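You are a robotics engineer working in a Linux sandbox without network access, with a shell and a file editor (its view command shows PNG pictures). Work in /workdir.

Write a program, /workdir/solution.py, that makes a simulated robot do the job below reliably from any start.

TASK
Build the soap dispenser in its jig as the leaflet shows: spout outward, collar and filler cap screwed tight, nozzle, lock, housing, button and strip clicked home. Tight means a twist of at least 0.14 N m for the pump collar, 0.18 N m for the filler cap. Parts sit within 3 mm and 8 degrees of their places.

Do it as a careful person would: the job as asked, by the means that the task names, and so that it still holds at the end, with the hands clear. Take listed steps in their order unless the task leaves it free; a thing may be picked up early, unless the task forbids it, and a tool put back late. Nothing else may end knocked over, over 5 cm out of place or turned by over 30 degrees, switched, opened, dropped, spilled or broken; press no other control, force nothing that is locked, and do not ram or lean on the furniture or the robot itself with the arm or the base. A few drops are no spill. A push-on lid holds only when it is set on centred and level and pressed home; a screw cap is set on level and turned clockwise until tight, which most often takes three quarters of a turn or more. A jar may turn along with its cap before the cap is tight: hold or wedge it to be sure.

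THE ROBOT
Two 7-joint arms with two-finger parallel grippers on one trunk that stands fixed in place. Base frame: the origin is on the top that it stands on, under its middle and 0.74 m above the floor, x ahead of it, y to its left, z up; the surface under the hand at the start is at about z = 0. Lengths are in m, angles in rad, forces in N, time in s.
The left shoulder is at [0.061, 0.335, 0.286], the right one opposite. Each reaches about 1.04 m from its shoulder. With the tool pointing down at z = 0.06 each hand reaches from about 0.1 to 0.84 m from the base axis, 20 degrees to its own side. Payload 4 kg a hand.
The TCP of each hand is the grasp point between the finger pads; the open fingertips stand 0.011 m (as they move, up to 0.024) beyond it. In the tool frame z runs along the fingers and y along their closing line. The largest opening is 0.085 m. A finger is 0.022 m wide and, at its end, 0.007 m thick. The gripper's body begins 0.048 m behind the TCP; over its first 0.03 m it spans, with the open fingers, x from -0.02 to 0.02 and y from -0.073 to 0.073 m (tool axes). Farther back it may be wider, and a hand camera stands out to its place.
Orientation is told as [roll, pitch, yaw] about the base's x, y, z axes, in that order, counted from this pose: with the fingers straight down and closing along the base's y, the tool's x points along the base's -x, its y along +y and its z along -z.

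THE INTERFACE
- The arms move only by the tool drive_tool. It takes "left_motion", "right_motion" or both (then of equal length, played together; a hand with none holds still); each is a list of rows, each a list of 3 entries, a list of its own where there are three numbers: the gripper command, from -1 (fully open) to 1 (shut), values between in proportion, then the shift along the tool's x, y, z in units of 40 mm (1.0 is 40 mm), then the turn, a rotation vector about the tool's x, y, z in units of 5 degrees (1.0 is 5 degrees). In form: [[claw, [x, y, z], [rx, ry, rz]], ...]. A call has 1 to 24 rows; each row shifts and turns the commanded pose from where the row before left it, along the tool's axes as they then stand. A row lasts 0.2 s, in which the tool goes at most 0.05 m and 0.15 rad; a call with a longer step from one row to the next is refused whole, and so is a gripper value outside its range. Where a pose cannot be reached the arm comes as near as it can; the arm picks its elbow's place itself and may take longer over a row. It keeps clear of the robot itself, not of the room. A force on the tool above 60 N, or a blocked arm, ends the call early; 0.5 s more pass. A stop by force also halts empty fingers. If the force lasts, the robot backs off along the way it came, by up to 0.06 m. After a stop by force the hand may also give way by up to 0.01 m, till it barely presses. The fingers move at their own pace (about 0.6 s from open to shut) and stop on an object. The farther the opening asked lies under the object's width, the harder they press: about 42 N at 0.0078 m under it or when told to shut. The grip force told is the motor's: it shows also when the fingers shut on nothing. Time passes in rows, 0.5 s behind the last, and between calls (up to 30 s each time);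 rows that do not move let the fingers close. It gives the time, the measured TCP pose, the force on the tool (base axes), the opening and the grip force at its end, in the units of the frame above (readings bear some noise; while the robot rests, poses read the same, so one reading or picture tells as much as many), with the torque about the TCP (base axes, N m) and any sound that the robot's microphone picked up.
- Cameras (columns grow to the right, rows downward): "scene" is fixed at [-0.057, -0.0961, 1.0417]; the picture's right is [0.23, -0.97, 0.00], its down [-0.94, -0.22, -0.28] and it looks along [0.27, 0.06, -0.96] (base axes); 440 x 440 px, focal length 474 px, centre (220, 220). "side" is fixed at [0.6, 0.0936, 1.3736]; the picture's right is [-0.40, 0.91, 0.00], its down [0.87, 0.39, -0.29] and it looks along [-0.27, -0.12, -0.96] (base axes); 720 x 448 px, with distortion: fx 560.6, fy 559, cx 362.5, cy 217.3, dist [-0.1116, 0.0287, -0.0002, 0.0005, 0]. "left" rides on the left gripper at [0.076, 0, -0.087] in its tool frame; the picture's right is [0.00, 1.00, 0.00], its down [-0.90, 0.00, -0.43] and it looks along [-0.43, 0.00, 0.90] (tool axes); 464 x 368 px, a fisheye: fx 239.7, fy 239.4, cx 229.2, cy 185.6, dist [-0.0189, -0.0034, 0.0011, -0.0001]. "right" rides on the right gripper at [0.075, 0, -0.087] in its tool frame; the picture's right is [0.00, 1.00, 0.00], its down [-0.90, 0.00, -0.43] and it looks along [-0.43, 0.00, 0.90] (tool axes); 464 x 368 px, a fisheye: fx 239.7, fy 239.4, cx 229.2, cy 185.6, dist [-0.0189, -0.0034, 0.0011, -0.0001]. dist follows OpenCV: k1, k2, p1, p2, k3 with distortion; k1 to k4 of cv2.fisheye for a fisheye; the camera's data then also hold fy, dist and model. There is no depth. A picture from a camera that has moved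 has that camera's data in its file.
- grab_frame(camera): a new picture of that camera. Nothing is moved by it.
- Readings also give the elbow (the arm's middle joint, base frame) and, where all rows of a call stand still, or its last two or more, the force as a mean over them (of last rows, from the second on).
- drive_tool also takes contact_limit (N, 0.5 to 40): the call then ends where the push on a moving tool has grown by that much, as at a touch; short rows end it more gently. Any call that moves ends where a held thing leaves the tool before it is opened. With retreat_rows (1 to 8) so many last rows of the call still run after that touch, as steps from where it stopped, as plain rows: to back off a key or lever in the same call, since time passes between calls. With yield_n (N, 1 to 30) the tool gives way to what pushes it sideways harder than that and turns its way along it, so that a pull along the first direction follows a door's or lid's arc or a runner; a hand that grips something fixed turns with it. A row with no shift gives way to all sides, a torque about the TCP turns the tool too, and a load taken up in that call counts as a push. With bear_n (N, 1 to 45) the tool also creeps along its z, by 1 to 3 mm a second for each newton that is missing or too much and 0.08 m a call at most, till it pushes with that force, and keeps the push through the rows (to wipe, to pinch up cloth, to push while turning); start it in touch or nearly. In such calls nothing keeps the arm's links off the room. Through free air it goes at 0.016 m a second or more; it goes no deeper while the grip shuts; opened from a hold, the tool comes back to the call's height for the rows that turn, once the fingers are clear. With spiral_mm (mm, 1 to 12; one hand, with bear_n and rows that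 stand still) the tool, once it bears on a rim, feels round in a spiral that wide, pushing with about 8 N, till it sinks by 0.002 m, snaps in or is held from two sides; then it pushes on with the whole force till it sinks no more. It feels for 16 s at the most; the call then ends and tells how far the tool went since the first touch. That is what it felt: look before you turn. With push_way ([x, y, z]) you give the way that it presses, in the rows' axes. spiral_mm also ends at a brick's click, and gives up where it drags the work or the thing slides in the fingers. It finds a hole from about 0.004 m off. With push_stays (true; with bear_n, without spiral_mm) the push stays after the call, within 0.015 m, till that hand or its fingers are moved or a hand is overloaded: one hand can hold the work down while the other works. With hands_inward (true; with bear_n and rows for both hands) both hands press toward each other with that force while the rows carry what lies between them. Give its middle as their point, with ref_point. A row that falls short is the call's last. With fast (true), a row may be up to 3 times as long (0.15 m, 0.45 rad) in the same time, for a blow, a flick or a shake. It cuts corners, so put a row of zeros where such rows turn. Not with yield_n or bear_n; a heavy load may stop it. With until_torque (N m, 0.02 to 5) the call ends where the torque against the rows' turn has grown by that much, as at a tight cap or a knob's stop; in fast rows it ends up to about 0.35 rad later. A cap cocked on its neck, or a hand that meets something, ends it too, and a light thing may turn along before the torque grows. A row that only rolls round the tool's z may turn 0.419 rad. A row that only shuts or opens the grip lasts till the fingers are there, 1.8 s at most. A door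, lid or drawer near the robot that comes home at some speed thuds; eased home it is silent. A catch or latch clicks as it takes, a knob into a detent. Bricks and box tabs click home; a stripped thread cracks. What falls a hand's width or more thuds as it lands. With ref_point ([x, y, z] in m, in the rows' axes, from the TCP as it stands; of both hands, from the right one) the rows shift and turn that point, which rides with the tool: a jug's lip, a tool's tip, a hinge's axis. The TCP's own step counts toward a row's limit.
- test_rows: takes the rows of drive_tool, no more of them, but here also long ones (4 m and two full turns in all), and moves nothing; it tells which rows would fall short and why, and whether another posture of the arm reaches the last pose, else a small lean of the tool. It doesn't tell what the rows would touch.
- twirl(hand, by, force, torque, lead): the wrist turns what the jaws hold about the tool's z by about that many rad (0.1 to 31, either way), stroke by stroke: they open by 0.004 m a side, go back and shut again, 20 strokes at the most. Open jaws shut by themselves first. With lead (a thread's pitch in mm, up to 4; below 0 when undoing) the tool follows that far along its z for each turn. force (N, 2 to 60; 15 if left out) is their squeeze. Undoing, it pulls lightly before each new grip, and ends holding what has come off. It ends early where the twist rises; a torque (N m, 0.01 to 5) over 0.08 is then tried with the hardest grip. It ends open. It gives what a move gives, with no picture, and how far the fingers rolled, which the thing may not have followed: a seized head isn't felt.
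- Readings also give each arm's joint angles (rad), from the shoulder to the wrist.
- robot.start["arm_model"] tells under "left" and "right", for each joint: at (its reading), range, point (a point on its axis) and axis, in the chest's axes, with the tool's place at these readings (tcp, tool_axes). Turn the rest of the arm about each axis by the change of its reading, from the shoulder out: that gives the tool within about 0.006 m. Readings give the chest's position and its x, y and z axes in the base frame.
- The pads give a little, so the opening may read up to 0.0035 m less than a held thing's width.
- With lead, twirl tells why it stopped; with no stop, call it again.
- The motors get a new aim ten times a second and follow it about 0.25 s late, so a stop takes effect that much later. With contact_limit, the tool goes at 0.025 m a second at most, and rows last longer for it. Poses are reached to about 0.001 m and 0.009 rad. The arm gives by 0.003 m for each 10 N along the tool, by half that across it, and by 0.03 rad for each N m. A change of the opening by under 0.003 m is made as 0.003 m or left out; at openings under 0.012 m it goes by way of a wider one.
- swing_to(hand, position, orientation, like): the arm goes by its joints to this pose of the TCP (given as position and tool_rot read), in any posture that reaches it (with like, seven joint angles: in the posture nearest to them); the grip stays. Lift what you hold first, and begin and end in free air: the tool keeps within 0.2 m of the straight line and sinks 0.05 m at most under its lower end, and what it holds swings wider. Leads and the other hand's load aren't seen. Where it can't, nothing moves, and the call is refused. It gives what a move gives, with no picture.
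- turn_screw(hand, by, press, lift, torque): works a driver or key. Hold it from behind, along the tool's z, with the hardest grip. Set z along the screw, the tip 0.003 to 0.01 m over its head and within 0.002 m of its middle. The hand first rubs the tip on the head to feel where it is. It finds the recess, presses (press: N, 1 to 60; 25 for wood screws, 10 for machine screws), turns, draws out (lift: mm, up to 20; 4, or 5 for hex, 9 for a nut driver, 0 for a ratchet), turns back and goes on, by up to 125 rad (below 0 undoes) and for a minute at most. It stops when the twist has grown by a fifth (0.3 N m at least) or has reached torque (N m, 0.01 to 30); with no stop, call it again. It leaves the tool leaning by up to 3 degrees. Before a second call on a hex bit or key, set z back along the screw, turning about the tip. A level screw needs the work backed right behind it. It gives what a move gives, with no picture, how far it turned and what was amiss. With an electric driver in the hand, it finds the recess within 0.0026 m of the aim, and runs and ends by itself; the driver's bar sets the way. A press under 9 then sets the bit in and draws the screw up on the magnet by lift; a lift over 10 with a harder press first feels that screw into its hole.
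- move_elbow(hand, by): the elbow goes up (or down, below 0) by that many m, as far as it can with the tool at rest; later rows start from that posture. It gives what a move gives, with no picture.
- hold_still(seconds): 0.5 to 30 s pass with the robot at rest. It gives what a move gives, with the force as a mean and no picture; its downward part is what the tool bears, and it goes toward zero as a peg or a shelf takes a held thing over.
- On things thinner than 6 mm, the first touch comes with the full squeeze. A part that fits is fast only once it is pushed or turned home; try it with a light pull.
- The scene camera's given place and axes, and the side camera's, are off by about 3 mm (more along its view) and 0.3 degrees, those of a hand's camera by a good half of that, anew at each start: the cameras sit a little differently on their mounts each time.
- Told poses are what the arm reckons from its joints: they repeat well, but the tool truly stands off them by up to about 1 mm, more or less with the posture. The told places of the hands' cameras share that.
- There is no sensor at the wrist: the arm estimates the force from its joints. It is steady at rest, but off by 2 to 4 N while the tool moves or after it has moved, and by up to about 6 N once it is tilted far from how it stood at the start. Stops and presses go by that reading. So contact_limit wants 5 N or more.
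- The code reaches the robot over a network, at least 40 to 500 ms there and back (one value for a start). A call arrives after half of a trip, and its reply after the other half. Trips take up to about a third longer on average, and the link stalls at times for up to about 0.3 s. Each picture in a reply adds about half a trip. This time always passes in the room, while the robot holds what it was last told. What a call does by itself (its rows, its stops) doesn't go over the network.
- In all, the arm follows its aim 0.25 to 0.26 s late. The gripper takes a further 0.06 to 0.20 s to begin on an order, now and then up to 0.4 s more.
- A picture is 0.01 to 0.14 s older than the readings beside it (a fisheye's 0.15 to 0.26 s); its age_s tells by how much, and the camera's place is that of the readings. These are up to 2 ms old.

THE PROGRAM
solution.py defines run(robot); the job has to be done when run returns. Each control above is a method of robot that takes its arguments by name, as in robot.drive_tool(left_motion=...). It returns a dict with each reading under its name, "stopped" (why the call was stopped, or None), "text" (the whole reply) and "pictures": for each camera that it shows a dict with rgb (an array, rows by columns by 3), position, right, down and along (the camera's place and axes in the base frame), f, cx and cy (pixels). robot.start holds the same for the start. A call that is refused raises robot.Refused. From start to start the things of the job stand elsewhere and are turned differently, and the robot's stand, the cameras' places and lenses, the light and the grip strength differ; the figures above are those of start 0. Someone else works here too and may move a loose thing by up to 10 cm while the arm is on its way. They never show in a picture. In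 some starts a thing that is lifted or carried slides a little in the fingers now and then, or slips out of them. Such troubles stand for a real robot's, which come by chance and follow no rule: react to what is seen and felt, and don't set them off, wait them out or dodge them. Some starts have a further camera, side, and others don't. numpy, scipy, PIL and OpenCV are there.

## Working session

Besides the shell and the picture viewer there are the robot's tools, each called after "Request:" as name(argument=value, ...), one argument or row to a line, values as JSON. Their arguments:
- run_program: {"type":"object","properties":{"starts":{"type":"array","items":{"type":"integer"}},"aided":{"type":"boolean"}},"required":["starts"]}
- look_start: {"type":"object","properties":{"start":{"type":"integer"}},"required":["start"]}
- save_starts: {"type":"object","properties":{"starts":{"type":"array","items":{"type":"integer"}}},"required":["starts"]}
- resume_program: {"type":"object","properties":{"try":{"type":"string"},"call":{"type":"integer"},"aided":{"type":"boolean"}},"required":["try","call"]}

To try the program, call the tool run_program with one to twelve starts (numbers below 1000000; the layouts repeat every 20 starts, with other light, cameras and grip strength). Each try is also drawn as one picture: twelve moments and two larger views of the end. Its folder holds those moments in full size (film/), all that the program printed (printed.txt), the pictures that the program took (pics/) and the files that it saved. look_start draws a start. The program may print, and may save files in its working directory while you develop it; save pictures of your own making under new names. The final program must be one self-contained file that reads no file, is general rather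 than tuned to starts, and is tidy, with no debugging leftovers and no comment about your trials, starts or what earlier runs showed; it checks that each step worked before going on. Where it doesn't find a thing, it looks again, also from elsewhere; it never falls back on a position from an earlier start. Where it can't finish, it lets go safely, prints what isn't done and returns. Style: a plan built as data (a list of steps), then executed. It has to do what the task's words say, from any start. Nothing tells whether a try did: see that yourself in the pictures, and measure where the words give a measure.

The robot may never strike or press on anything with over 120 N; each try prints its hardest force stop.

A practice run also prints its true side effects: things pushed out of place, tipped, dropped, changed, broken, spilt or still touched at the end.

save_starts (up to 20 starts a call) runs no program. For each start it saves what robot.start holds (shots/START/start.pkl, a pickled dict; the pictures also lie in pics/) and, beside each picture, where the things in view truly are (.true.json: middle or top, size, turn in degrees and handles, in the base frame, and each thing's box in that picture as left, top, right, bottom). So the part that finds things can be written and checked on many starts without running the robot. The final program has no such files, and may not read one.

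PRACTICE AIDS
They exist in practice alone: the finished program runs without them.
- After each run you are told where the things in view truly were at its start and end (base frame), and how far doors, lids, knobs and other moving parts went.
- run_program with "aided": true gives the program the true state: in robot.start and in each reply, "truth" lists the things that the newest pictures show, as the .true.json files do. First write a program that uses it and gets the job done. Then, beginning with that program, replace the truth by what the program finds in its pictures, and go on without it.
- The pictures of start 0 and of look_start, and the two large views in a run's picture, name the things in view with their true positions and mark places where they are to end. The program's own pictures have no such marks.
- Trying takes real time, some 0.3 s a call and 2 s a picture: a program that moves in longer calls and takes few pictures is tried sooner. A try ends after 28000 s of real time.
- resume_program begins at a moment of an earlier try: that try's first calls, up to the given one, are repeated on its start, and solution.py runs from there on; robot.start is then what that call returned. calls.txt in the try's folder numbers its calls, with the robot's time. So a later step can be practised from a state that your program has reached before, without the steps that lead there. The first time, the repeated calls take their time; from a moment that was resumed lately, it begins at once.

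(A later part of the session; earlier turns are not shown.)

```bash
cd /workdir && cat src/e_camera.py src/f_parts.py src/g_bench.py
```

```text
# ---------------------------------------------------------------- cameras and edge fitting

GREY = np.float32([0.22, 0.12])


class View:
    """A picture of a hand's camera. Its mount is the correction of the camera's told place."""

    def __init__(self, picture, tool, opening, mount):
        self.image = picture["rgb"].astype(np.float32)
        self.told = Pose(picture["position"], np.stack([picture[k] for k in ("right", "down", "along")], 1))
        self.focal = np.array([picture["f"], picture["fy"]])
        self.centre = np.array([picture["cx"], picture["cy"]])
        self.bend = np.r_[np.array(picture["dist"])[::-1], 1.0]
        self.size = np.array(self.image.shape[1::-1])
        self.tool, self.opening = tool, opening
        self.set_mount(mount)

    def set_mount(self, mount):
        self.pose = self.told @ mount
        hand = self.cover([(finger_shape(self.opening), self.tool)])
        lit = np.zeros_like(hand)
        cv2.circle(lit, tuple(self.centre.astype(int).tolist()), int(0.99 * self.focal[0]), 1, -1)
        self.open = cv2.erode(lit & ~hand, np.ones((5, 5), np.uint8), borderValue=0) > 0

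    @cached_property
    def tone(self):
        """Red and blue against green, and brightness, in logarithms and as compared with the green mat."""
        red, green, blue = np.moveaxis(np.log(cv2.GaussianBlur(self.image, (0, 0), 0.7) + 12), 2, 0)
        tone = np.dstack([red - green, blue - green, (red + green + blue) / 3])
        mat = self.open & (tone[..., 0] < -0.1) & (tone[..., 1] < -0.03)
        return tone - np.median(tone[mat if mat.any() else self.open], 0)

    @cached_property
    def marks(self):
        """From -1 where the mat shows to 1 where something else does; shadows do not count."""
        hue = self.tone[..., :2] / GREY
        mat = (length(hue) < 0.6)[..., None] * self.open[..., None] * np.float32([1, 1])
        local = cv2.blur(hue * mat, (41, 41)) / (cv2.blur(mat, (41, 41)) + 0.02)
        change = length(hue - local)
        full = np.maximum(length(1 - local), 0.8 * cv2.dilate(change, np.ones((5, 5), np.uint8)))
        marks = np.clip(4 * change / full - 1.9, -1, 1).astype(np.float32)
        return cv2.morphologyEx(marks, cv2.MORPH_CLOSE, np.ones((3, 3), np.uint8))

    def lens(self, points):
        """Pixels of points that are given in the camera's frame."""
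        aside = np.hypot(points[..., 0], points[..., 1]) + 1e-12
        angle = np.arctan2(aside, points[..., 2]).clip(0, 1.7)
        scale = angle * np.polyval(self.bend, angle ** 2) / aside
        return self.centre + self.focal * points[..., :2] * scale[..., None]

    def project(self, points):
        return self.lens(self.pose.inv()(points))

    def ground(self, pixels, height=0.0):
        """Where the rays through pixels meet a level plane."""
        flat = (np.asarray(pixels, float) - self.centre) / self.focal
        angle = bent = length(flat)
        for _ in range(4):
            angle = bent / np.polyval(self.bend, angle ** 2)
        rays = np.concatenate([unit(flat) * np.sin(angle)[..., None], np.cos(angle)[..., None]], -1) @ self.pose.R.T
        return self.pose.p + rays * ((height - self.pose.p[2]) / np.minimum(rays[..., 2:], -0.02))

    def lookup(self, picture, pixels):
        column, row = np.moveaxis(np.clip(np.round(pixels), 0, self.size - 1).astype(int), -1, 0)
        return picture[row, column]

    def sees(self, points):
        return self.lookup(self.open, self.project(points))

    def cover(self, things):
        """The pixels that these shapes cover at their poses."""
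        mask = np.zeros(self.image.shape[:2], np.uint8)
        for shape, pose in things:
            for face in shape.faces:
                points = self.pose.inv()(pose(face))
                if (points[:, 2] > 0).any():
                    cv2.fillPoly(mask, [np.round(self.lens(points) * 8).astype(np.int32)], 1, cv2.LINE_8, 3)
        return mask

    def patch(self, points, breaks, pose, border):
        """The outline of some convex clusters of points in a patch of its own, and the patch's first pixel."""
        pixels = self.project(pose(points))
        corner = np.floor(pixels.min(0)).astype(int) - border
        mask = np.zeros((np.ceil(pixels.max(0)).astype(int) + border + 1 - corner)[::-1], np.uint8)
        for hull in np.split(np.round((pixels - corner) * 8).astype(np.int32), breaks):
            cv2.fillConvexPoly(mask, cv2.convexHull(hull), 1, cv2.LINE_8, 3)
        return mask, corner

    def pixel_size(self, point):
        return length(point - self.pose.p) / self.focal[0]


class Tracing:
    """The edges that a group of shapes should show in one view, kept in the group's frame."""

    def __init__(self, view, frame, members, others=(), spacing=3.0):
        self.view = view
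        eye, found = view.pose.p, []
        placed = [(shape, frame @ pose) for shape, pose in members]
        for shape, pose in placed:
            points, ways = shape.edges(pose.inv()(eye), spacing * view.pixel_size(pose(shape.middle)))
            found.append((pose(points), ways @ pose.R.T))
        points, ways = np.vstack([f[0] for f in found]), np.vstack([f[1] for f in found])
        shown = view.sees(points)
        for shape, pose in placed + list(others):
            shown[shown] = ~shape.hides(pose.inv()(points[shown]), pose.inv()(eye))
        self.points, self.ways = frame.inv()(points[shown]), ways[shown] @ frame.R
        self.trust = np.ones(len(self.points))

    def contrast(self, seen_as, reach):
        """Each point's pixel, the edge's normal, and the contrast along it in steps of half a pixel."""
        pixels = self.view.lens(seen_as(self.points))
        along = unit(self.view.lens(seen_as(self.points + 1e-4 * self.ways)) - pixels)
        normal = along[:, ::-1] * [-1, 1]
        steps = np.arange(-2 * reach - 1, 2 * reach + 2)[None, :, None] / 2
        colours = sum(cv2.remap(self.view.image, (pixels[:, None] + steps * normal[:, None] + k * along[:, None])
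                                .astype(np.float32), None, cv2.INTER_CUBIC) for k in (-1, 0, 1)) / 3
        return pixels, normal, length(colours[:, 2:] - colours[:, :-2])

    def match(self, seen_as, reach):
        """The nearest clear edge for each point: its pixel, the normal, and a weight."""
        pixels, normal, contrast = self.contrast(seen_as, reach + 1)
        inner = contrast[:, 1:-1]
        offsets = np.arange(-2 * reach - 1, 2 * reach + 2) / 2
        merit = (inner >= contrast[:, 2:]) * (inner > contrast[:, :-2]) * inner / (1 + (1.5 * offsets / reach) ** 2)
        rows, best = np.arange(len(pixels)), merit.argmax(1)
        before, peak, after = (contrast[rows, best + k] for k in range(3))
        offset = offsets[best] + 0.5 * np.clip(0.5 * (before - after) / (before - 2 * peak + after - 1e-9), -1, 1)
        weight = (merit.max(1) > 0) * peak ** 2 / (peak ** 2 + EDGE_CONTRAST ** 2) * self.trust
        return pixels + offset[:, None] * normal, normal, weight

    def met(self, seen_as):
        """For each point, how clearly an edge passes through it."""
        target, normal, weight = self.match(seen_as, 1)
        return weight * np.exp(-(((target - self.view.lens(seen_as(self.points))) * normal).sum(1) / 1.1) ** 2)


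EDGE_CONTRAST = 10.0


@dataclass
class Fit:
    """The values found, their spread, and the share of the expected edges that the pictures bear out."""
    values: np.ndarray
    spread: np.ndarray
    support: float
    count: int


def edge_slopes(tracing, seen_as, values, normal):
    """The pixels at these values, and how far each value moves them along the normals."""
    def pixels(v):
        return tracing.view.lens(seen_as(v)(tracing.points))

    here = pixels(values)
    return here, np.stack([((pixels(values + step) - here) * normal).sum(1) * 1e5
                           for step in np.eye(len(values)) * 1e-5], 1)


def search_edges(tracing, seen_as, spans):
    """The values, within their spans round zero, at which the most edges meet contrast."""
    zero = np.zeros(len(spans))
    _, slopes = edge_slopes(tracing, seen_as, zero, tracing.contrast(seen_as(zero), 0)[1])
    travel = np.percentile(abs(slopes), 90, axis=0) * spans
    reach = int(min(40, travel.sum() + 2))
    contrast = tracing.contrast(seen_as(zero), reach)[2]
    crest = np.maximum(contrast - 0.7 * cv2.blur(contrast, (11, 1)), 0)
    merit = crest / (crest + 0.6 * EDGE_CONTRAST) * tracing.trust[:, None]
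    axes = [np.linspace(-span, span, 2 * int(min(pixels, 14)) + 1) if pixels >= 1 else [0.0]
            for span, pixels in zip(spans, travel)]
    trials = np.array(list(product(*axes)))
    some = np.arange(0, len(merit), 1 + len(merit) // 300)
    columns = np.clip(np.round(2 * (reach + trials @ slopes[some].T)), 0, 4 * reach).astype(int)
    return trials[merit[some, columns].sum(1).argmax()]


def fit_edges(tracings, spreads, values, reaches=(2, 2, 1)):
    """Least squares for values that place each tracing in its camera's frame; they are expected near zero."""
    stiffness = np.diag((0.6 / np.array(spreads)) ** 2)
    for reach in reaches:
        matches = [tracing.match(seen_as(values), reach) for tracing, seen_as in tracings]
        misses, slopes = [], []
        for (tracing, seen_as), (target, normal, _) in zip(tracings, matches):
            pixels, slope = edge_slopes(tracing, seen_as, values, normal)
            misses.append(((target - pixels) * normal).sum(1))
            slopes.append(slope)
        miss, slope = np.concatenate(misses), np.vstack(slopes)
        strength, change = np.concatenate([m[2] for m in matches]), np.zeros(len(values))
        for width in (1.0, 0.7, 0.5, 0.5):
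            weight = strength / (1 + ((miss - slope @ change) / (width * reach ** 0.5)) ** 2)
            firmness = slope.T @ (slope * weight[:, None]) + stiffness
            change = np.linalg.solve(firmness, slope.T @ (weight * miss) - stiffness @ values)
        values = values + change
    met = strength * np.exp(-((miss - slope @ change) / 0.9) ** 2)
    return Fit(values, 0.6 * np.sqrt(np.diag(np.linalg.inv(firmness))),
               met.sum() / sum(t.trust.sum() for t, _ in tracings), len(miss))


# ---------------------------------------------------------------- the workplace and the kit, in mm

ROBOT = Shape(post(53, 0, 85), brick(96, 32, 75, 130, (-24, 0, 0)), brick(111, 30, 100, 1200, (-89, 0, 0)),
              *[post(50, 0, 340, at=(60, 330 * side, 0)) for side in SIDES.values()])
BOARD = Shape(brick(56, 150, 0, 10), Solid([(34.7, 10), (39.7, 10), (39.7, 16), (34.7, 16)], box=(0, 92)),
              *[post(3.9, 10, 11.5, at=(46 * i, 140.4 * j, 0)) for i, j in CORNERS])
PLATE = Shape(brick(33, 125, 10, 14),
              Solid([(25.5, 14), (29.7, 14), (29.7, 37.4), (27.9, 37.4), (25.5, 33)], (0, -32.35, 0), (0, 37.6)),
              brick(25.5, 3, 14, 24, (0, -77, 0)),
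              Solid([(17.4, 14), (26, 14), (26, 19.8), (23.2, 26.2), (19.25, 26.2), (17.4, 21.8)], (0, 70.3, 0), (0, 0)),
              Solid([(8.1, 14), (11.4, 14), (11.4, 26.6), (8.9, 26.6), (8.1, 24.5)], (0, -113.4, 0)),
              Solid([(0, 14), (3.8, 14), (3.8, 21.5), (3.1, 23), (0, 23)], (0, 112.8, 0)),
              Solid([(0, 14), (5.6, 14), (5.6, 21), (5.0, 22), (0, 22)], (0, 9.6, 0)))
LEAFLET_FACE = brick(160, 210, -4, 0, (89.5, 0, 132.6), rot_y(-56 * DEG))
LEAFLET = Shape(LEAFLET_FACE, brick(92, 210, 0, 3, (101, 0, 0)), brick(45, 210, 0, 130, (148, 0, 0)))
SURROUNDINGS = [upright_block((0.375, 1), (-2, 2), (0, 2)), upright_block((-1, 1), (0.61, 1), (0, 2)),
                upright_block((0.15, 1), (-1, -0.42), (0, 0.28))]
OWN_SIDE = (-0.37, 0.6)


class Part:
    """A part, in a frame on its underside whose x is the line on which the fingers close on it.

    tone: its colour as View.tone tells it; ways: how many ways round it fits, 0 if it is round;
    width: what the pads span; tip: the fingertips' height on it; squeeze: how much less the jaws are told;
    lying: how else it can rest, as (tilt, spin); pinches: how it is taken to be moved, as (middle, axis, width).
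    """

    def __init__(self, name, solids, tone, ways, width, tip, squeeze=10, lying=(), pinches=(), mirrors=False):
        self.name, self.shape, self.tone = name, Shape(*solids), np.array(tone)
        self.ways, self.width, self.tip, self.squeeze = ways, width * MM, tip * MM, squeeze * MM
        self.turns = [Pose(R=rot_z(a)) for a in np.linspace(0, 2 * np.pi, ways or 24, endpoint=False)]
        self.pinches = [(np.array(middle) * MM, axis, span * MM)
                        for middle, axis, span in pinches or [((0, 0, tip + 4), 0, width)]]
        self.mirrors = mirrors
        self.showing = self.shape.points * ([0.8, 0.8, 1] if mirrors else 1)
        self.rests = [self.resting(tilt * DEG, spin * DEG) for tilt, spin in [(0, 0), *lying]]

    def resting(self, tilt, spin):
        pose = Pose(R=rot_x(tilt) @ rot_z(spin))
        return pose.moved(-np.r_[pose(self.shape.middle)[:2], pose(self.shape.points)[:, 2].min()])


SEAL = Part("tank seal", [post(11.8, 0, 10, 6.2)], (0.61, -0.55, 0.05), 0, 22.9, 6, squeeze=1)
LOCK = Part("lock barrel", [Solid([(0, 0), (7.9, 0), (7.9, 26), (9.9, 26), (9.9, 32), (2.7, 32), (2.7, 26), (0, 26)])],
            (0.2, 0.1, 0.25), 0, 19.7, 23, lying=[(85.6, 0)],
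            pinches=[((0, 0, 29), 0, 19.7), ((0, 0, 16), 2, 32)], mirrors=True)
NOZZLE = Part("soap nozzle", [Solid([(4, 0), (7.4, 0), (7.4, 25), (0, 25), (0, 10), (4, 10)]),
                              post(3.6, 0, 19, at=(0, 0, 19), turn=rot_x(-np.pi / 2))],
              (0.18, 0.13, -0.5), 1, 14.8, 12, lying=[(90, 101), (90, -101)],
              pinches=[((0, 5.8, 19), 1, 26.4), ((0, 0, 12.5), 2, 25), ((0, 0, 16), 0, 14.8)])
BODY = Part("pump body", [brick(17.1, 17.1, 0, 27), post(12.4, 27, 39.5, 8.8)], (0.24, 0.09, 0.5), 4, 33.9, 16)
VALVE = Part("check valve", [Solid([(0, 0), (8.4, 0), (8.4, 3), (4.1, 3), (4.1, 19.5), (0, 19.5)])],
             (1.1, 0.0, -0.2), 0, 8.1, 15)
SPRING = Part("pump spring", [post(8, 0, 21, 6.2)], (0.2, 0.1, 0.0), 0, 15.9, 15, squeeze=2)
PISTON = Part("blue piston", [Solid([(0, 0), (8.4, 0), (8.4, 9.5), (4, 9.5), (4, 38), (0, 38)])],
              (-0.27, 0.53, -0.15), 0, 8.1, 26)
COLLAR = Part("pump collar", [Solid([(13, 0), (16.9, 0), (16.9, 14), (4.5, 14), (4.5, 12), (13, 12)])],
              (0.23, 0.11, 0.7), 0, 33.4, 3)
HOUSING = Part("pump housing", [brick(29, 29, 0, 48), post(5.8, 47.8, 48.1)], (0.2, 0.16, -0.5), 4, 58, 33)
BUTTON = Part("push button", [Solid([(4.3, 0), (22, 0), (22, 13.5), (20.6, 15), (0, 15), (0, 10), (4.3, 10)])],
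              (0.21, 0.14, 0.3), 0, 43.5, 3)
TANK = Part("soap tank", [brick(25.1, 62.7, 0, 39.5), post(13.5, 39.5, 55.5, 9.3, at=(0, -41.5, 0)),
                          post(2.6, 39.5, 44.5), post(2.6, 39.5, 44.5, at=(0, 45.3, 0))], (0.25, 0.11, 0.8), 1, 49.9, 24,
            pinches=[((0, y, 28), 0, 49.9) for y in (0, 25, -25)])
STRIP = Part("front strip", [brick(14, 36, 0, 11)], (0.2, 0.15, 0.05), 2, 28.1, 3,
             pinches=[((0, 0, 7), 0, 28.1), ((0, 22, 7), 0, 28.1), ((0, 0, 7), 1, 72)])
SIEVE = Part("filler sieve", [Solid([(0, 0), (8.7, 0), (8.7, 14), (12.5, 14), (12.5, 21), (7.7, 21), (7, 3), (0, 3)])],
             (-0.33, -0.25, 0.05), 0, 24.6, 16)
CAP = Part("filler cap", [Solid([(14.5, 0), (18.1, 0), (18.1, 18), (0, 18), (0, 15), (14.5, 15)])],
           (0.49, 0.28, 0.67), 0, 35.7, 6)
KIT = [SEAL, LOCK, NOZZLE, BODY, VALVE, SPRING, PISTON, COLLAR, HOUSING, BUTTON, TANK, STRIP, SIEVE, CAP]


# ---------------------------------------------------------------- what is known of the workplace

def blocks_of(shape, pose):
    return [Block(pose @ solid.pose @ Pose((solid.low + solid.high) / 2), (solid.high - solid.low) / 2,
                  solid.high[0] if solid.box is None else 0.0) for solid in shape.solids]


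class Bench:
    """The jig, the leaflet and the parts: loose ones in the base frame, seated ones in the plate's."""

    def __init__(self):
        self.board = self.plate = self.leaflet = None
        self.loose, self.seated, self.fallen = {}, {}, {}

    def owns(self, point):
        """Whether a place lies on this workplace, and not on the neighbour's."""
        x, y, _ = self.board.inv()(point)
        return x < 0.375 and OWN_SIDE[0] < y < OWN_SIDE[1]

    def assembly(self):
        return [(PLATE, Pose())] + [(part.shape, pose) for part, pose in self.seated.items()]

    def fixtures(self):
        found = [(ROBOT, Pose())]
        if self.board is not None:
            found += [(BOARD, self.board)] + [(shape, self.plate @ pose) for shape, pose in self.assembly()]
        return found + ([] if self.leaflet is None else [(LEAFLET, self.leaflet)])

    def things(self, but=None):
        return self.fixtures() + [(part.shape, pose) for part, pose in self.loose.items() if part is not but]

    def blocks(self, but=None):
        blocks = [block for thing in self.things(but) for block in blocks_of(*thing)]
        if self.board is not None:
            blocks += [Block(self.board @ block.pose, block.half) for block in SURROUNDINGS]
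        return blocks
```

```bash
cd /workdir && cat src/h_find.py src/i_move.py
```

```text
# ---------------------------------------------------------------- finding the jig and the leaflet

CELL = 0.004
MAP = np.stack(np.meshgrid(np.arange(-0.1, 1.1, CELL), np.arange(-0.7, 0.8, CELL), [0.0]), -1)[:, :, 0]


def slid(pose, values):
    """A pose shifted by the first three values and turned about the vertical by the fourth."""
    return Pose(pose.p + values[:3], rot_z(values[3]) @ pose.R)


def top_views(views, pictures, height):
    """The pictures laid on a level map; NaN where a camera does not see it."""
    pixels = [view.project(MAP + UP * height) for view in views]
    return np.array([np.where(view.lookup(view.open, at), view.lookup(picture, at), np.nan)
                     for view, picture, at in zip(views, pictures, pixels)], np.float32)


def best_match(chart, pattern, yaws):
    """The level pose at which a pattern, a function of x and y, agrees best with a map, and how well."""
    reach = 75
    cells = np.stack(np.meshgrid(*[np.arange(-reach, reach + 1) * CELL] * 2), -1)
    found = []
    for yaw in yaws:
        kernel = pattern(*np.moveaxis(cells @ rot_z(yaw)[:2, :2], -1, 0)).astype(np.float32)
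        merit = cv2.filter2D(chart, -1, kernel / abs(kernel).sum(), borderType=cv2.BORDER_CONSTANT)
        found.append((merit.max(), Pose(MAP.reshape(-1, 3)[merit.argmax()], rot_z(yaw))))
    return max(found, key=first)


def settle(views, pose, members, spans, others=(), spreads=(0.003, 0.003, 0.001, 0.05)):
    """Shapes that move together, slid from pose till their edges meet those in the views."""
    for search in (True, False):
        tracings = [Tracing(view, pose, members, others) for view in views]
        pairs = [(t, lambda v, t=t, at=pose: t.view.pose.inv() @ slid(at, v)) for t in tracings if len(t.points) > 12]
        if not pairs:
            return pose, Fit(np.zeros(4), np.array(spreads), 0.0, 0)
        if search:
            pose = slid(pose, search_edges(*max(pairs, key=lambda pair: len(pair[0].points)), np.array(spans)))
    fit = fit_edges(pairs, spreads, np.zeros(4))
    return slid(pose, fit.values), fit


def find_jig(views):
    """The jig's wooden rim shows where it is."""
    def rim(x, y):
        out = np.maximum(abs(x) - 0.056, abs(y) - 0.15)
        return np.select([out < -0.022, out < 0, out < 0.016], [-0.5, 1, -0.5], 0)

    wood = [(view.tone[..., 0] > 0.2) & (view.tone[..., 1] < -0.04) for view in views]
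    layers = top_views(views, wood, 0.01)
    chart = np.nansum(2 * layers - 1, 0) / np.isfinite(layers).sum(0).clip(1)
    merit, pose = best_match(chart.astype(np.float32), rim, np.arange(-40, 41, 4) * DEG)
    if merit < 0.35:
        raise Trouble("the jig is not in sight")
    view = min(views, key=lambda v: length(v.pose.p - pose.p) - v.sees(pose(BOARD.points)).mean())
    return settle([view], pose, [(BOARD, Pose())], (0.006, 0.006, 0, 0.05))[0]


def calibrate(views, board):
    """The camera's mount and the poses of board and plate, from views of the jig all round one wrist roll."""
    level = Pose(R=views[0].told.R.T @ views[0].tool.R)

    def remount(values):
        """A roll cannot tell a camera turned about the vertical from a turned jig, so that turn is left out."""
        return level @ Pose(values[:3], rot_about([*values[3:5], 0])) @ level.inv()

    def tilt(values):
        return Pose(R=rot_about([*values[5:7], 0]))

    seen = [settle([view], board, [(BOARD, Pose())], (0.009, 0.009, 0.005, 0), spreads=(0.003, 0.003, 0.003, 0.02))[0]
            for view in views]
    board = plate = Pose(np.mean([pose.p for pose in seen], 0) * [1, 1, 0], seen[0].R)
    mount = Pose(np.mean([(board.p - pose.p) @ view.told.R for pose, view in zip(seen, views)], 0))
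    spreads = [0.003] * 3 + [0.005] * 2 + [0.003] * 2 + [0.003, 0.003, 1e-6, 0.01] * 2
    for _ in range(3):
        pairs = []
        for view in views:
            view.set_mount(mount)
            pairs += [(Tracing(view, board, [(BOARD, Pose())], [(PLATE, plate)]),
                       lambda v, eye=view.pose: (eye @ remount(v)).inv() @ slid(board, v[7:]) @ tilt(v)),
                      (Tracing(view, plate, [(PLATE, Pose())], [(BOARD, board)]),
                       lambda v, eye=view.pose: (eye @ remount(v)).inv() @ slid(plate, v[11:]) @ tilt(v))]
        fit = fit_edges(pairs, spreads, np.zeros(15), (3, 2, 1))
        mount, board, plate = mount @ remount(fit.values), slid(board, fit.values[7:]), slid(plate, fit.values[11:])
    if fit.support < 0.3:
        raise Trouble("the jig does not look as it should")
    log('calib', mount.p/MM, turn_vector(mount.R)*1000, 'sup', fit.support, 'tilt', fit.values[5:7]*1000, board.p/MM, (plate.p-board.p)/MM, board.yaw/DEG, plate.yaw/DEG)
    return mount, board, plate


def find_leaflet(views, board):
    """The leaflet is the large thing that covers the mat in every view."""
    def foot(x, y):
        out = np.maximum(-x, abs(y) - 0.21)
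        return np.select([x > 0.12, out < -0.03, out < 0, out < 0.016], [0, 0.3, 1, -1], 0)

    layers = top_views(views, [view.marks for view in views], 0.0)
    chart = np.where(np.isfinite(layers).any(0), np.nan_to_num(layers, nan=1.0).min(0), 0)
    x, y, _ = np.moveaxis(board.inv()(MAP), -1, 0)
    chart[(x > 0.375) | (y < OWN_SIDE[0]) | (y > OWN_SIDE[1])] = 0
    merit, pose = best_match(chart.astype(np.float32), foot, np.arange(-45, 46, 3) * DEG)
    if merit < 0.4:
        return None
    front = [view for view in views if (pose @ LEAFLET_FACE.pose).inv()(view.pose.p)[2] > 0.05]
    return settle(front, pose, [(Shape(LEAFLET_FACE), Pose())], (0.008, 0.012, 0, 0.04),
                  spreads=(0.01, 0.01, 0.002, 0.05))[0]


# ---------------------------------------------------------------- telling the loose parts by outline and colour

BORDER = 4
MATCH = 0.4


def window(picture, corner, shape):
    """A patch of a picture, with zeros where it juts out."""
    shift = np.float32([[1, 0, -corner[0]], [0, 1, -corner[1]]])
    return cv2.warpAffine(picture, shift, tuple(shape[1::-1]), flags=cv2.INTER_NEAREST)


def colour_miss(part, tones):
    """How far the better half of some pixels lies from a part's colour."""
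    hue = np.percentile(length(tones[:, :2] - part.tone[:2]), 40) / (0.07 + 0.3 * length(part.tone[:2]))
    return 0.1 * hue ** 2 + min(0.2, (0.15 if part.mirrors else 0.5) * (np.median(tones[:, 2]) - part.tone[2]) ** 2)


class Spotter:
    """Looks for parts in one view, in the pixels that nothing known accounts for."""

    def __init__(self, view, bench):
        self.view = view
        pixels = np.stack(np.meshgrid(*map(np.arange, view.size)), -1)
        x, y, _ = np.moveaxis(bench.board.inv()(view.ground(pixels)), -1, 0)
        red, blue = view.tone[..., 0], view.tone[..., 1]
        line = (y < OWN_SIDE[0] + 0.04) & (blue < -0.08) & (red > 0) & (red < -0.95 * blue)
        self.marks = view.marks * (view.open & (x < 0.375) & (y < OWN_SIDE[1]))
        self.strike(line.astype(np.uint8))
        self.strike(view.cover(bench.fixtures()))
        self.bench = bench

    def strike(self, mask):
        self.marks[(cv2.dilate(mask, np.ones((3, 3), np.uint8)) > 0) & (self.marks > 0)] = 0

    def match(self, part, pose, play):
        """How well a part's outline fits within play pixels of a pose, where, and how much of it is in sight."""
        view, middle = self.view, pose(part.shape.middle)
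        way = view.pose.p - middle
        if length(way[:2]) > 1.2 * way[2] or not view.sees(middle):
            return 0.0, pose, 0.0
        mask, corner = view.patch(part.showing, part.shape.breaks, pose, BORDER)
        rim = cv2.dilate(mask, cv2.getStructuringElement(cv2.MORPH_ELLIPSE, (7, 7))) - mask
        kernel = np.float32(mask / mask.sum() - rim / rim.sum()) / 2
        merits = cv2.matchTemplate(window(self.marks, corner - play, np.add(mask.shape, 2 * play)), kernel, cv2.TM_CCORR)
        _, merit, _, at = cv2.minMaxLoc(merits)
        shift = np.array(at) - play
        marks = window(self.marks, corner + shift, mask.shape)
        shown = (mask > 0) & (marks > 0)
        if shown.any():
            merit -= colour_miss(part, window(view.tone, corner + shift, mask.shape)[shown])
        there = view.ground(view.project(middle) + shift, middle[2])
        return merit, pose.moved(there - middle), (marks[mask + rim > 0] != 0).mean()

    def guesses(self, parts, slant):
        """For each patch of colour on our side of the line, the best pose of each part that it could be."""
        view = self.view
        solid = cv2.morphologyEx(np.uint8(self.marks > 0), cv2.MORPH_OPEN, np.ones((2, 2), np.uint8))
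        count, labels, stats, centres = cv2.connectedComponentsWithStats(solid)
        for k in range(1, count):
            spot = view.ground(centres[k], 0.012)
            area = stats[k, cv2.CC_STAT_AREA] * view.pixel_size(spot) ** 2
            way = view.pose.p - spot
            if area < 7e-5 or length(way[:2]) > slant * way[2] or not self.bench.owns(spot):
                continue
            tones = view.tone[labels == k]
            for part in parts:
                size = np.sort(part.shape.high - part.shape.low)
                if area < 0.3 * size[0] * size[1] or np.percentile(length(tones[:, :2] - part.tone[:2]), 10) > 0.1 + 0.3 * length(part.tone[:2]):
                    continue
                play = 2 + int(max(0, stats[k, 2:4].max() - size[2] / view.pixel_size(spot)) / 2)
                for rest in part.rests:
                    yield part, self.best_turn(part, rest, centres[k], min(play, 30))

    def best_turn(self, part, rest, pixel, play):
        spot = self.view.ground(pixel, rest(part.shape.middle)[2]) * [1, 1, 0]

        def tried(yaw):
            return *self.match(part, Pose(spot, rot_z(yaw)) @ rest, play), yaw

        ways = part.ways if rest is part.rests[0] else 1
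        if ways == 0:
            return tried(0.0)[1]
        best = max(map(tried, np.arange(0, 360 / ways, 15) * DEG), key=first)
        return max([best] + [tried(best[3] + turn * DEG) for turn in (-5, 5)], key=first)[1]


def verdict(spotters, part, pose):
    """How well the views that show the place bear out a part there; NaN if none shows it."""
    matches = [(*spotter.match(part, pose, 2), spotter.view.pixel_size(pose.p)) for spotter in spotters]
    weights = np.array([(shown > 0.6) * shown ** 4 / pixel ** 2 for _, _, shown, pixel in matches])
    return weights @ [merit / max(shown, 0.6) for merit, _, shown, _ in matches] / weights.sum() if weights.any() else np.nan


def share_out(guesses):
    """At most one place for each part and one part for each place, with the highest merit in all."""
    places, best = [], {}
    for merit, part, pose in sorted(guesses, key=lambda guess: -guess[0]):
        middle = pose(part.shape.middle) * [1, 1, 0]
        near = [k for k, (spot, radius) in enumerate(places) if length(spot - middle) < radius]
        if not near:
            places.append((middle, 0.006 + np.sort(part.shape.high - part.shape.low)[1] / 2))
        best.setdefault((KIT.index(part), near[0] if near else len(places) - 1), (merit, pose))
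    merits = np.zeros((len(KIT), len(places)))
    for pair, (merit, _) in best.items():
        merits[pair] = merit
    return [(KIT[pair[0]], best[pair][1]) for pair in zip(*linear_sum_assignment(-merits)) if pair in best]


def take_stock(bench, views):
    """Forgets the parts that the views show to be gone, and looks for those whose places are not known."""
    spotters = [Spotter(view, bench) for view in views]
    for part, pose in list(bench.loose.items()):
        if verdict(spotters, part, pose) < 0.6 * MATCH:
            del bench.loose[part]
    known = list(bench.loose.items())
    for slant in (0.6, 1.2):
        missing = [part for part in KIT if part not in bench.loose and part not in bench.seated]
        if not missing:
            return
        for spotter in spotters:
            spotter.strike(spotter.view.cover([(part.shape, pose) for part, pose in known]))
        guesses = [(verdict(spotters, part, pose), part, pose) for spotter in spotters
                   for part, pose in spotter.guesses(missing, slant) if bench.owns(pose.p)]
        known = share_out([guess for guess in guesses if guess[0] > MATCH])
        bench.loose.update(known)


def close_fits(view, bench, part):
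    """A loose part's exact pose from a close view, for each of its rests and ends, with the merits, best first."""
    others, spotter = bench.things(but=part), Spotter(view, bench)
    pixel = view.project(bench.loose[part](part.shape.middle))
    found = []
    for rest in part.rests:
        lying = rest.R[2, 2] < 0.9
        rough = spotter.best_turn(part, rest, pixel, 6)
        for turn in (0.0, np.pi) if lying or part.ways == 1 else (0.0,):
            middle = Pose(rough(part.shape.middle))
            shown = Pose(R=rot_z(turn)) @ middle.inv() @ rough
            turning = float(lying or part.ways > 0)
            there, fit = settle([view], middle, [(part.shape, shown)], (0.002, 0.002, 0, 0.08 * turning), others,
                                (0.003, 0.003, 1e-6, 0.1 * turning + 1e-6))
            merit, pose, share = spotter.match(part, there @ shown, 1)
            if part.mirrors and lying:
                merit, pose, share = max((spotter.match(part, slid(there, [0, 0, 0, nudge * DEG]) @ shown, 4)
                                          for nudge in range(-6, 7, 2)), key=first)
                found.append((1.6 * merit / max(share, 0.6), pose))
            else:
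                found.append((fit.support + merit / max(share, 0.6), there @ shown))
    return sorted(found, key=lambda trial: -trial[0])


# ---------------------------------------------------------------- getting about

PARK = {hand: Pose((0.48, 0.41 * side, 0.43), pointing_down(side * np.pi / 2)) for hand, side in SIDES.items()}
HUB = {hand: Pose((0.27, 0.12 * side, 0.33), pointing_down(side * np.pi / 2)) for hand, side in SIDES.items()}
LEVELS = (0.06, 0.07, 0.085, 0.1, 0.115, 0.13, 0.15, 0.17, 0.2, 0.25, 0.31, 0.4)
HEADROOM, CARRY_HEIGHT = 0.06, 0.03
SWING_SAG = 0.04


@dataclass
class Load:
    """A held part with its pose in the tool frame and the width that the pads span."""
    part: Part
    pose: Pose
    width: float

    @property
    def points(self):
        shape = self.part.shape
        return self.pose(np.vstack([shape.points, lattice(*zip(shape.low, shape.high), 0.02)]))


@dataclass
class Traveller:
    """A hand as it sets out: where it is, how far it is open and what it holds."""
    hand: str
    pose: Pose
    joints: np.ndarray
    opening: float
    load: Load = None

    @classmethod
    def of(cls, arm):
        return cls(arm.hand, arm.aim, arm.joints, arm.width, arm.load)

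    @cached_property
    def outline(self):
        return np.vstack(hand_shape(round(self.opening, 3)) + ((self.load.points,) if self.load else ()))

    def fits(self, room, pose, margin):
        """An empty hand passes over any loose part; a part is carried low, as far as the way is known to be clear."""
        points = pose(self.outline)
        return points[:, 2].min() > (CARRY_HEIGHT if self.load else HEADROOM) and room.gap(points) > margin

    def way(self, room, goal, sag):
        """The lowest clear path between the places over the hand and over the goal, and its last joint angles."""
        start, end = self.pose, goal
        for level in LEVELS:
            if room.posture(self.hand, [start.at_least(level)]):
                start = start.at_least(level)
            if room.posture(self.hand, [end.at_least(level), goal]):
                end = end.at_least(level)
            posture = room.posture(self.hand, [end, goal])
            if posture is None:
                break
            path = [start] + joint_path(self.hand, start, end, self.joints, posture[0], 0.03 if self.load else 0.045)
            margin = min(0.014, *[room.gap(pose.at_least(0.3).raised(-sag)(self.outline)) - 0.002 for pose in (start, end)])
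            limbs = (limb_points(forward(self.hand, q)[1]) for q in np.linspace(self.joints, posture[0], 7)[2:])
            if (all(self.fits(room, pose.raised(-sag), margin) for pose in path)
                    and all(room.gap(points) > 0.06 for points in limbs)):
                return path, posture[0]
        return None, None


class Mover:
    """Takes the hands from place to place; while one works, the other is parked."""

    def __init__(self, rig, bench):
        self.rig, self.bench = rig, bench
        self.working = None

    def room(self, hand, but=None):
        other = other_hand(hand)
        return Room(self.bench.blocks(but) + arm_blocks(other, inverse(other, PARK[other], 0.0)))

    def draw_in(self):
        """Brings both arms from any start to their parking places."""
        for hand, arm in self.rig.arms.items():
            shoulder = SHOULDER * [1, SIDES[hand], 0]
            high = arm.aim.at_least(0.38)
            arm.go(high, Pose(shoulder + 0.32 * unit(high.p * [1, 1, 0] - shoulder) + UP * high.p[2], high.R))
        for hand, arm in self.rig.arms.items():
            arm.swing(PARK[hand], inverse(hand, PARK[hand], 0.0))

    def parked(self, hand):
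        return length(self.rig.arms[hand].aim.p - PARK[hand].p) < 0.02

    def park(self, hand):
        if not self.parked(hand):
            self.travel(self.rig.arms[hand], PARK[hand])

    def take(self, hand):
        """The arm that is to work next."""
        self.park(other_hand(hand))
        self.working = self.rig.arms[hand]
        return self.working

    def reach(self, arm, goal):
        """Goes to a pose, if need be by way of the middle; false if there is no clear way."""
        return self.proceed(arm, goal) or (self.proceed(arm, HUB[arm.hand]) and self.proceed(arm, goal))

    def travel(self, arm, goal):
        if not self.reach(arm, goal):
            raise Trouble(f"there is no clear way for the {arm.hand} hand")

    @staticmethod
    def suits_rows(arm, path, joints):
        """Rows that turn the tool far let the elbow drift out, so such ways are gone by the joints."""
        change = abs(joints - arm.joints)
        turn = length(turn_vector(path[0].R.T @ path[-1].R))
        return change.max() < 0.7 or (arm.load and turn < 0.8 and change[2] < 0.4 and change.max() < 1.8)

    def proceed(self, arm, goal):
        """Up, across and down."""
        room, traveller = self.room(arm.hand), Traveller.of(arm)
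        path, joints = traveller.way(room, goal, 0.0)
        by_rows = path and self.suits_rows(arm, path, joints) and arm.in_reach(path + [goal])
        if not by_rows:
            path, joints = traveller.way(room, goal, SWING_SAG)
        if path is None:
            return False
        log('travel', arm.hand, 'rows' if by_rows else 'swing', len(path), 'z', path[0].p[2], path[-1].p[2], goal.p, goal.yaw / DEG, arm.joints, joints)
        try:
            arm.go(path[0], step=0.025)
        except OutOfReach:
            if arm.aim(traveller.outline)[:, 2].min() < HEADROOM + SWING_SAG:
                raise
            by_rows = False
        if by_rows:
            arm.go(*path[1:], step=0.049)
        else:
            arm.swing(path[-1], joints)
        arm.go(goal, step=0.025)
        return True
```

```bash
cd /workdir && cat src/j_grip.py src/k_scout.py
```

```text
# ---------------------------------------------------------------- choosing grips

LEANS = np.array([0, 20, -20, 35, -35, 45, -45, 55, -55]) * DEG
PAD_PLACES = [(0.0, 0.005), (0.0067, 0.0043), (-0.0067, 0.0043)]
FINGER_GAP, BODY_GAP, TABLE_GAP = 0.0008, 0.008, 0.001
APPROACH, LANDING_HEIGHT = 0.07, 0.016
EASY, NO_PROGRESS = 4.0, 8.0
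SPOTS = lattice((0.17, 0.57), (-0.3, 0.32), (0, 0), 0.02)[::2]


@dataclass
class Grip:
    """How a hand takes a part. If the part is only to be moved, landing is the tool's pose for setting it down."""
    hand: str
    tool: Pose
    load: Load
    opening: float
    landing: Pose = None


def lowest(tool, width):
    """The heights of the fingers and of the rest of the hand."""
    return [tool(points)[:, 2].min() for points in hand_shape(round(width, 3))]


def is_upright(pose):
    return pose.R[2, 2] > 0.95


def upright_lean(load):
    """The tool's lean at which a load stands upright; None if it is held by its ends."""
    up = load.pose.R[:, 2]
    return np.arctan2(up[0], -up[2]) if abs(up[1]) < 0.25 else None


def setting_down(load, lean):
    """The tool's pose, at a lean, when its load rests on the origin; None if the hand would touch first."""
    rest, shape = Pose(R=pointing_down(0, lean)) @ load.pose, load.part.shape
    hold = Pose(-np.r_[rest(shape.middle)[:2], rest(shape.points)[:, 2].min()], pointing_down(0, lean))
    fingers, body = lowest(hold, load.width)
    return hold if fingers > 0.5 * TABLE_GAP and body > BODY_GAP else None


def pinches(part, pose):
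    """The ways to pinch a part as it rests, as cost, tool pose, load and pose for setting down."""
    for turn, (middle, axis, width) in product(part.turns, part.pinches):
        line = (pose @ turn).R[:, axis]
        for side, lean, (x, inset) in product((1, -1), LEANS, PAD_PLACES) if abs(line[2]) < 0.25 else ():
            axes = pointing_down(np.arctan2(-side * line[0], side * line[1]), lean)
            tool = Pose((pose @ turn)(middle) - axes @ [x, 0, tip_depth(width) - inset], axes)
            fingers, body = lowest(tool, width)
            short = max(0.0, TABLE_GAP - fingers)
            if short > 0.0015 or body < BODY_GAP:
                continue
            tool, cost = tool.raised(short), abs(lean) + 300 * short + 40 * abs(x)
            load = Load(part, tool.inv() @ pose, width)
            righting = lean - np.copysign(np.pi / 2, lean) if pose.R[2, 2] < -0.9 else upright_lean(load)
            if righting is not None and not is_upright(pose):
                yield cost + 5 * max(0, abs(righting) - 1), tool, load, setting_down(load, righting)
            yield cost + NO_PROGRESS, tool, load, setting_down(load, lean)


class Planner:
    """Finds grips that keep clear of the other things."""

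    def __init__(self, mover):
        self.mover, self.bench = mover, mover.bench

    def choose(self, part, seat):
        """A grip that takes a part to its seat; failing that, one that stands it up or makes room."""
        grip = self.direct(part, seat) or self.shifting(part)
        for neighbour in self.neighbours(part):
            grip = grip or self.shifting(neighbour)
        if grip is None:
            raise Trouble("the fingers cannot get at it")
        return grip

    def neighbours(self, part):
        middle = self.bench.loose[part](part.shape.middle)
        gaps = {other: Room(blocks_of(other.shape, pose)).gap(middle[None])
                for other, pose in self.bench.loose.items() if other is not part}
        return sorted((other for other in gaps if gaps[other] < 0.08), key=gaps.get)

    def access(self, hand, room, tool, width):
        """The cost, the opening and the joint angles with which a hand comes down round a part; None if it cannot."""
        posture = room.posture(hand, [tool.raised(APPROACH), tool])
        if posture is None or room.hand_gaps(tool.raised(APPROACH), width)[1] < 0.02:
            return None
        closed, found = room.hand_gaps(tool, width), []
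        for spread in (0.016, 0.008):
            opening = min(width + spread, FULL_OPENING)
            fingers, body = np.minimum(closed, room.hand_gaps(tool, opening))
            if fingers > FINGER_GAP and body > BODY_GAP:
                cost = (np.interp(fingers, (0, 0.003, 0.008), (12, 2.5, 0)) + np.interp(body, (0, 0.02), (2, 0))
                        + 150 * (0.016 - spread))
                found.append((cost + 0.3 * self.mover.parked(hand) + 4 * max(0, -SIDES[hand] * tool.p[1]), opening))
        return (*min(found), posture[1]) if found else None

    def direct(self, part, seat):
        pose, found = self.bench.loose[part], []
        if not is_upright(pose):
            return None
        for hand, side in product(SIDES, (1, -1)):
            room = self.mover.room(hand, but=part)
            hold = Pose(UP * (part.tip + tip_depth(part.width)), pointing_down(side * np.pi / 2))
            posture = room.posture(hand, [(seat @ hold).raised(APPROACH), seat @ hold])
            for turn in part.turns if posture else ():
                access = self.access(hand, room, pose @ turn @ hold, part.width)
                if access and access[0] < NO_PROGRESS:
                    cost, opening, joints = access
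                    cost += (0.3 * abs(joints - posture[1]).max() + 0.3 * abs(posture[1][6])
                             + 0.5 * abs(wrap((pose @ turn).yaw - seat.yaw)))
                    found.append((cost, Grip(hand, pose @ turn @ hold, Load(part, hold.inv(), part.width), opening)))
        return min(found, key=first)[1] if found else None

    def takes(self, part, pose, most=np.inf):
        """The pinches that a hand can get at, as cost, grip, pose for setting down and joint angles."""
        rooms = {hand: self.mover.room(hand, but=part) for hand in SIDES}
        for (cost, tool, load, hold), hand in product(pinches(part, pose), SIDES):
            access = hold and cost < most and self.access(hand, rooms[hand], tool, load.width)
            if access and cost + access[0] < most:
                yield cost + access[0], Grip(hand, tool, load, access[1]), hold, access[2]

    def shifting(self, part):
        """A grip that takes a part to a roomy spot, and sets it down upright if it can."""
        kinds, found = {}, [(np.inf, None)]
        for take in sorted(self.takes(part, self.bench.loose[part]), key=first):
            grip, hold = take[1:3]
            kinds.setdefault((grip.hand, *np.round(4 * grip.tool.R).flat, round(4 * hold.R[2, 0])), take)
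        for cost, grip, hold, joints in list(kinds.values())[:16]:
            if cost + 1.5 < min(found, key=first)[0]:
                more, grip.landing = self.landing(Traveller(grip.hand, grip.tool, joints, grip.load.width, grip.load), hold)
                found.append((cost + more, grip))
        return min(found, key=first)[1]

    def landing(self, traveller, hold):
        """The cost and the tool's pose for setting a load down on a roomy spot, so that it is upright or can be stood up."""
        hand, load, here = traveller.hand, traveller.load, traveller.pose.p
        room, shape = self.mover.room(hand, but=load.part), load.part.shape
        free, spots, found = 0.028 + length((shape.high - shape.low)[:2]) / 2, [], []
        for spot in sorted(SPOTS + [0, self.bench.board.p[1], 0], key=lambda spot: length(spot - here)):
            if (room.gap(spot[None]) > free and all(length(spot - other) > 0.05 for other in spots)
                    and all(length(spot[:2] - SHOULDER[:2] * [1, side]) > 0.27 for side in (1, -1))):
                spots.append(spot)
        for spot, yaw in product(spots[:14], np.arange(0, 360, 30) * DEG):
            goal = Pose(spot, rot_z(yaw)) @ hold
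            access = self.access(hand, room, goal, load.width)
            if access:
                found.append((access[0] + abs(access[2] - traveller.joints).max() + 3 * length(spot - here), goal))
        for cost, goal in sorted(found, key=first)[:20]:
            if ((is_upright(goal @ load.pose) or any(self.takes(load.part, goal @ load.pose, EASY)))
                    and traveller.way(room, goal.raised(LANDING_HEIGHT), SWING_SAG)[0]):
                return cost, goal
        return np.inf, None


# ---------------------------------------------------------------- looking

SURVEY = [("right", 0.45, -0.3), ("right", 0.19, -0.3), ("right", 0.19, -0.06), ("right", 0.45, -0.06),
          ("left", 0.45, 0.38), ("left", 0.19, 0.38), ("left", 0.19, 0.16), ("left", 0.45, 0.16)]
SURVEY_SHIFTS = [(0, 0, 0), (-0.05, 0.05, 0.03), (0.04, -0.05, 0.02)]
SURVEY_HEIGHT = 0.3
VANTAGES = [(0.07, 0.0), (0.03, 0.0), (0.04, 25 * DEG), (-0.02, 0.0), (0.08, 30 * DEG)]


class Scout:
    """Takes the cameras to things and keeps the bench up to date."""

    def __init__(self, mover):
        self.mover, self.bench = mover, mover.bench
        self.surveys = 0
        self.refuted = {}
        self.record = None

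    def survey(self):
        """Views of the whole workplace with the arms that took them, each time from other places."""
        shift, found = SURVEY_SHIFTS[self.surveys % len(SURVEY_SHIFTS)], []
        self.surveys += 1
        for hand, x, y in SURVEY:
            arm = self.mover.take(hand)
            pose = Pose((x, y, SURVEY_HEIGHT), pointing_down(np.pi)).moved(shift)
            if self.admits(arm, pose) and self.mover.reach(arm, pose):
                found.append((arm, arm.look()))
        return found

    def admits(self, arm, pose):
        room = self.mover.room(arm.hand)
        return Traveller.of(arm).fits(room, pose, 0.016) and room.posture(arm.hand, [pose])

    def get_bearings(self):
        """Finds the jig and the leaflet, calibrates both cameras on the jig, and finds the parts."""
        bench, seen = self.bench, self.survey()
        views = [view for _, view in seen]
        bench.board = bench.plate = find_jig(views)
        bench.leaflet = find_leaflet(views, bench.board)
        for hand, side in SIDES.items():
            arm, rolled = self.mover.take(hand), []
            for k in range(4):
                pose = Pose(bench.board.p + UP * 0.11, pointing_down(side * (85 * k - 10) * DEG))
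                posture = self.admits(arm, pose)
                if posture:
                    arm.swing(pose, posture[0]) if rolled else self.mover.travel(arm, pose)
                    rolled.append(arm.look())
            if len(rolled) < 3:
                raise Trouble("the hands cannot look at the jig from all sides")
            arm.mount, bench.board, bench.plate = calibrate(rolled, bench.board)
        for arm, view in seen:
            view.set_mount(arm.mount)
        bench.leaflet = find_leaflet(views, bench.board)
        take_stock(bench, views)
        self.note_jig(arm)

    def search(self, part):
        """Looks all over the workplace for a part whose place is not known."""
        for again in range(len(SURVEY_SHIFTS)):
            views = [view for _, view in self.survey()]
            if again:
                self.bench.loose.clear()
            take_stock(self.bench, views)
            if part in self.bench.loose:
                return
        raise Trouble("it is nowhere to be seen")

    def overhead(self, arm, point, yaw, least):
        """A close view of a point, from straight above and at the given yaw as far as there is room."""
        turns = sorted(np.arange(-150, 181, 30) * DEG, key=abs)
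        for (aside, lean), turn, rise in product(VANTAGES, turns, (0, 0.015, 0.03, 0.045, 0.06, 0.08)):
            pose = Pose(point * [1, 1, 0], rot_z(yaw + turn)) @ Pose((aside, 0, least + rise), pointing_down(0, lean))
            if self.admits(arm, pose) and self.mover.reach(arm, pose):
                return arm.look()
        raise Trouble("no camera can get close to it")

    def beside_jig(self, arm, over):
        """A view of a seat and of the load, which hangs over the mat beside the jig, turned as it is over the seat."""
        board, reach = self.bench.board, 0.075 + length(arm.load.part.shape.high[:2])
        near = np.sign(arm.aim.p[0] - board.p[0])
        for side, rise, back in product((near, -near), np.arange(0.05, 0.2, 0.015), (0.04, 0.0)):
            pose = Pose([board.p[0] + side * reach, over.p[1], rise], over.R).moved(-back * over.R[:, 0])
            if self.admits(arm, pose) and self.mover.reach(arm, pose):
                return arm.look()
        return self.overhead(arm, over.p, over.yaw, 0.085)

    def note_jig(self, arm):
        """Keeps a picture of the whole jig, against which a part that falls on it stands out."""
        view = self.overhead(arm, self.bench.board.p, np.pi, 0.16)
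        self.record = (arm, arm.aim, arm.joints, view)

    def review_jig(self):
        """The kept picture of the jig, and a new one from the same place."""
        arm, pose, joints, before = self.record
        self.mover.travel(self.mover.take(arm.hand), pose)
        if abs(arm.joints - joints).max() > 0.1:
            arm.swing(pose, joints)
        arm.jaws(before.opening)
        return before, arm.look()

    def inspect(self, arm, part, yaw):
        """Takes a loose part's exact pose; false if it is not where it was thought to be."""
        bench = self.bench
        middle = bench.loose[part](part.shape.middle)
        view = self.overhead(arm, middle, yaw, 0.11)
        take_stock(bench, [view])
        if part not in bench.loose:
            return False
        refuted = self.refuted.pop(part, np.zeros(3))
        fits = close_fits(view, bench, part)
        merit, pose = next((fit for fit in fits if fit[1].R[:, 2] @ refuted < 0.8), fits[0])
        log('inspect', part.name, np.array([f[0] for f in fits]), error(part, pose))
        if merit < 0.55:
            del bench.loose[part]
            return False
        bench.loose[part] = pose
        return length(pose(part.shape.middle) - middle) < 0.02

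    def held(self, view, load, spans, spreads):
        """A load as the view shows it: slid along the tool's x and z, and tipped about the closing line."""
        def moved(v):
            return Pose(v[:3], rot_y(v[3])) @ load.pose

        def seen_as(v):
            return view.pose.inv() @ view.tool @ moved(v)

        tracing = Tracing(view, view.tool @ load.pose, [(load.part.shape, Pose())], spacing=2.0)
        fit = fit_edges([(tracing, seen_as)], spreads, search_edges(tracing, seen_as, np.array(spans)))
        return Load(load.part, moved(fit.values), load.width), fit

    def slide(self, view, load):
        """How far a load has slid along the fingers, and the share of its edges that are where they were."""
        tracing = Tracing(view, view.tool @ load.pose, [(load.part.shape, Pose())], spacing=2.0)
        slides = np.arange(0, 15) * MM
        merits = np.array([tracing.met(view.pose.inv() @ view.tool @ load.pose.raised(slide)).mean() for slide in slides])
        log('   slide', merits)
        return slides[np.argmax(merits * np.where(slides > 0.002, 0.8, 1))], merits[:3].max()

    def seat(self, view, step, others):
        """A part's pose in its seat, by the edges of the assembly and then by those of the part that takes it."""
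        bench = self.bench
        others = [(BOARD, bench.board)] + others
        plate, fit = settle([view], bench.plate, bench.assembly(), (0.002, 0.002, 0, 0.015), others,
                            (0.002, 0.002, 0.001, 0.02))
        log('   plate', (plate.p - bench.plate.p) / MM, plate.yaw / DEG, 'sup', fit.support, fit.count, 'spread', fit.spread * 1000)
        if fit.support < 0.2:
            raise Trouble("the assembly does not look as it should")
        bench.plate = Pose(plate.p * [1, 1, 0], plate.R)
        if step.host:
            home = bench.seated[step.host]
            others += [(shape, plate @ pose) for shape, pose in bench.assembly() if shape is not step.host.shape]
            host, fit = settle([view], plate @ home, [(step.host.shape, Pose())], np.zeros(4), others,
                               (0.0005, 0.0005, 1e-6, 0.005))
            log('   host', fit.values * 1000, 'sup', fit.support, fit.count, 'spread', fit.spread * 1000)
            plate = host @ home.inv()
        return Pose(plate(step.seat.p) * [1, 1, 0] + UP * step.seat.p[2], plate.R)

    def in_place(self, view, step):
        """Whether a view shows a part in its seat."""
        bench = self.bench
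        home = bench.plate @ step.seat
        pose, fit = settle([view], home, [(step.part.shape, Pose())], (0.002, 0.002, 0, 0), bench.fixtures(),
                           (0.002, 0.002, 1e-6, 0.05 if step.part.ways else 1e-6))
        log('   in place', (pose.p - home.p) / MM, (pose.yaw - home.yaw) / DEG, 'sup', fit.support, fit.count, error(step.part, home))
        return True
```

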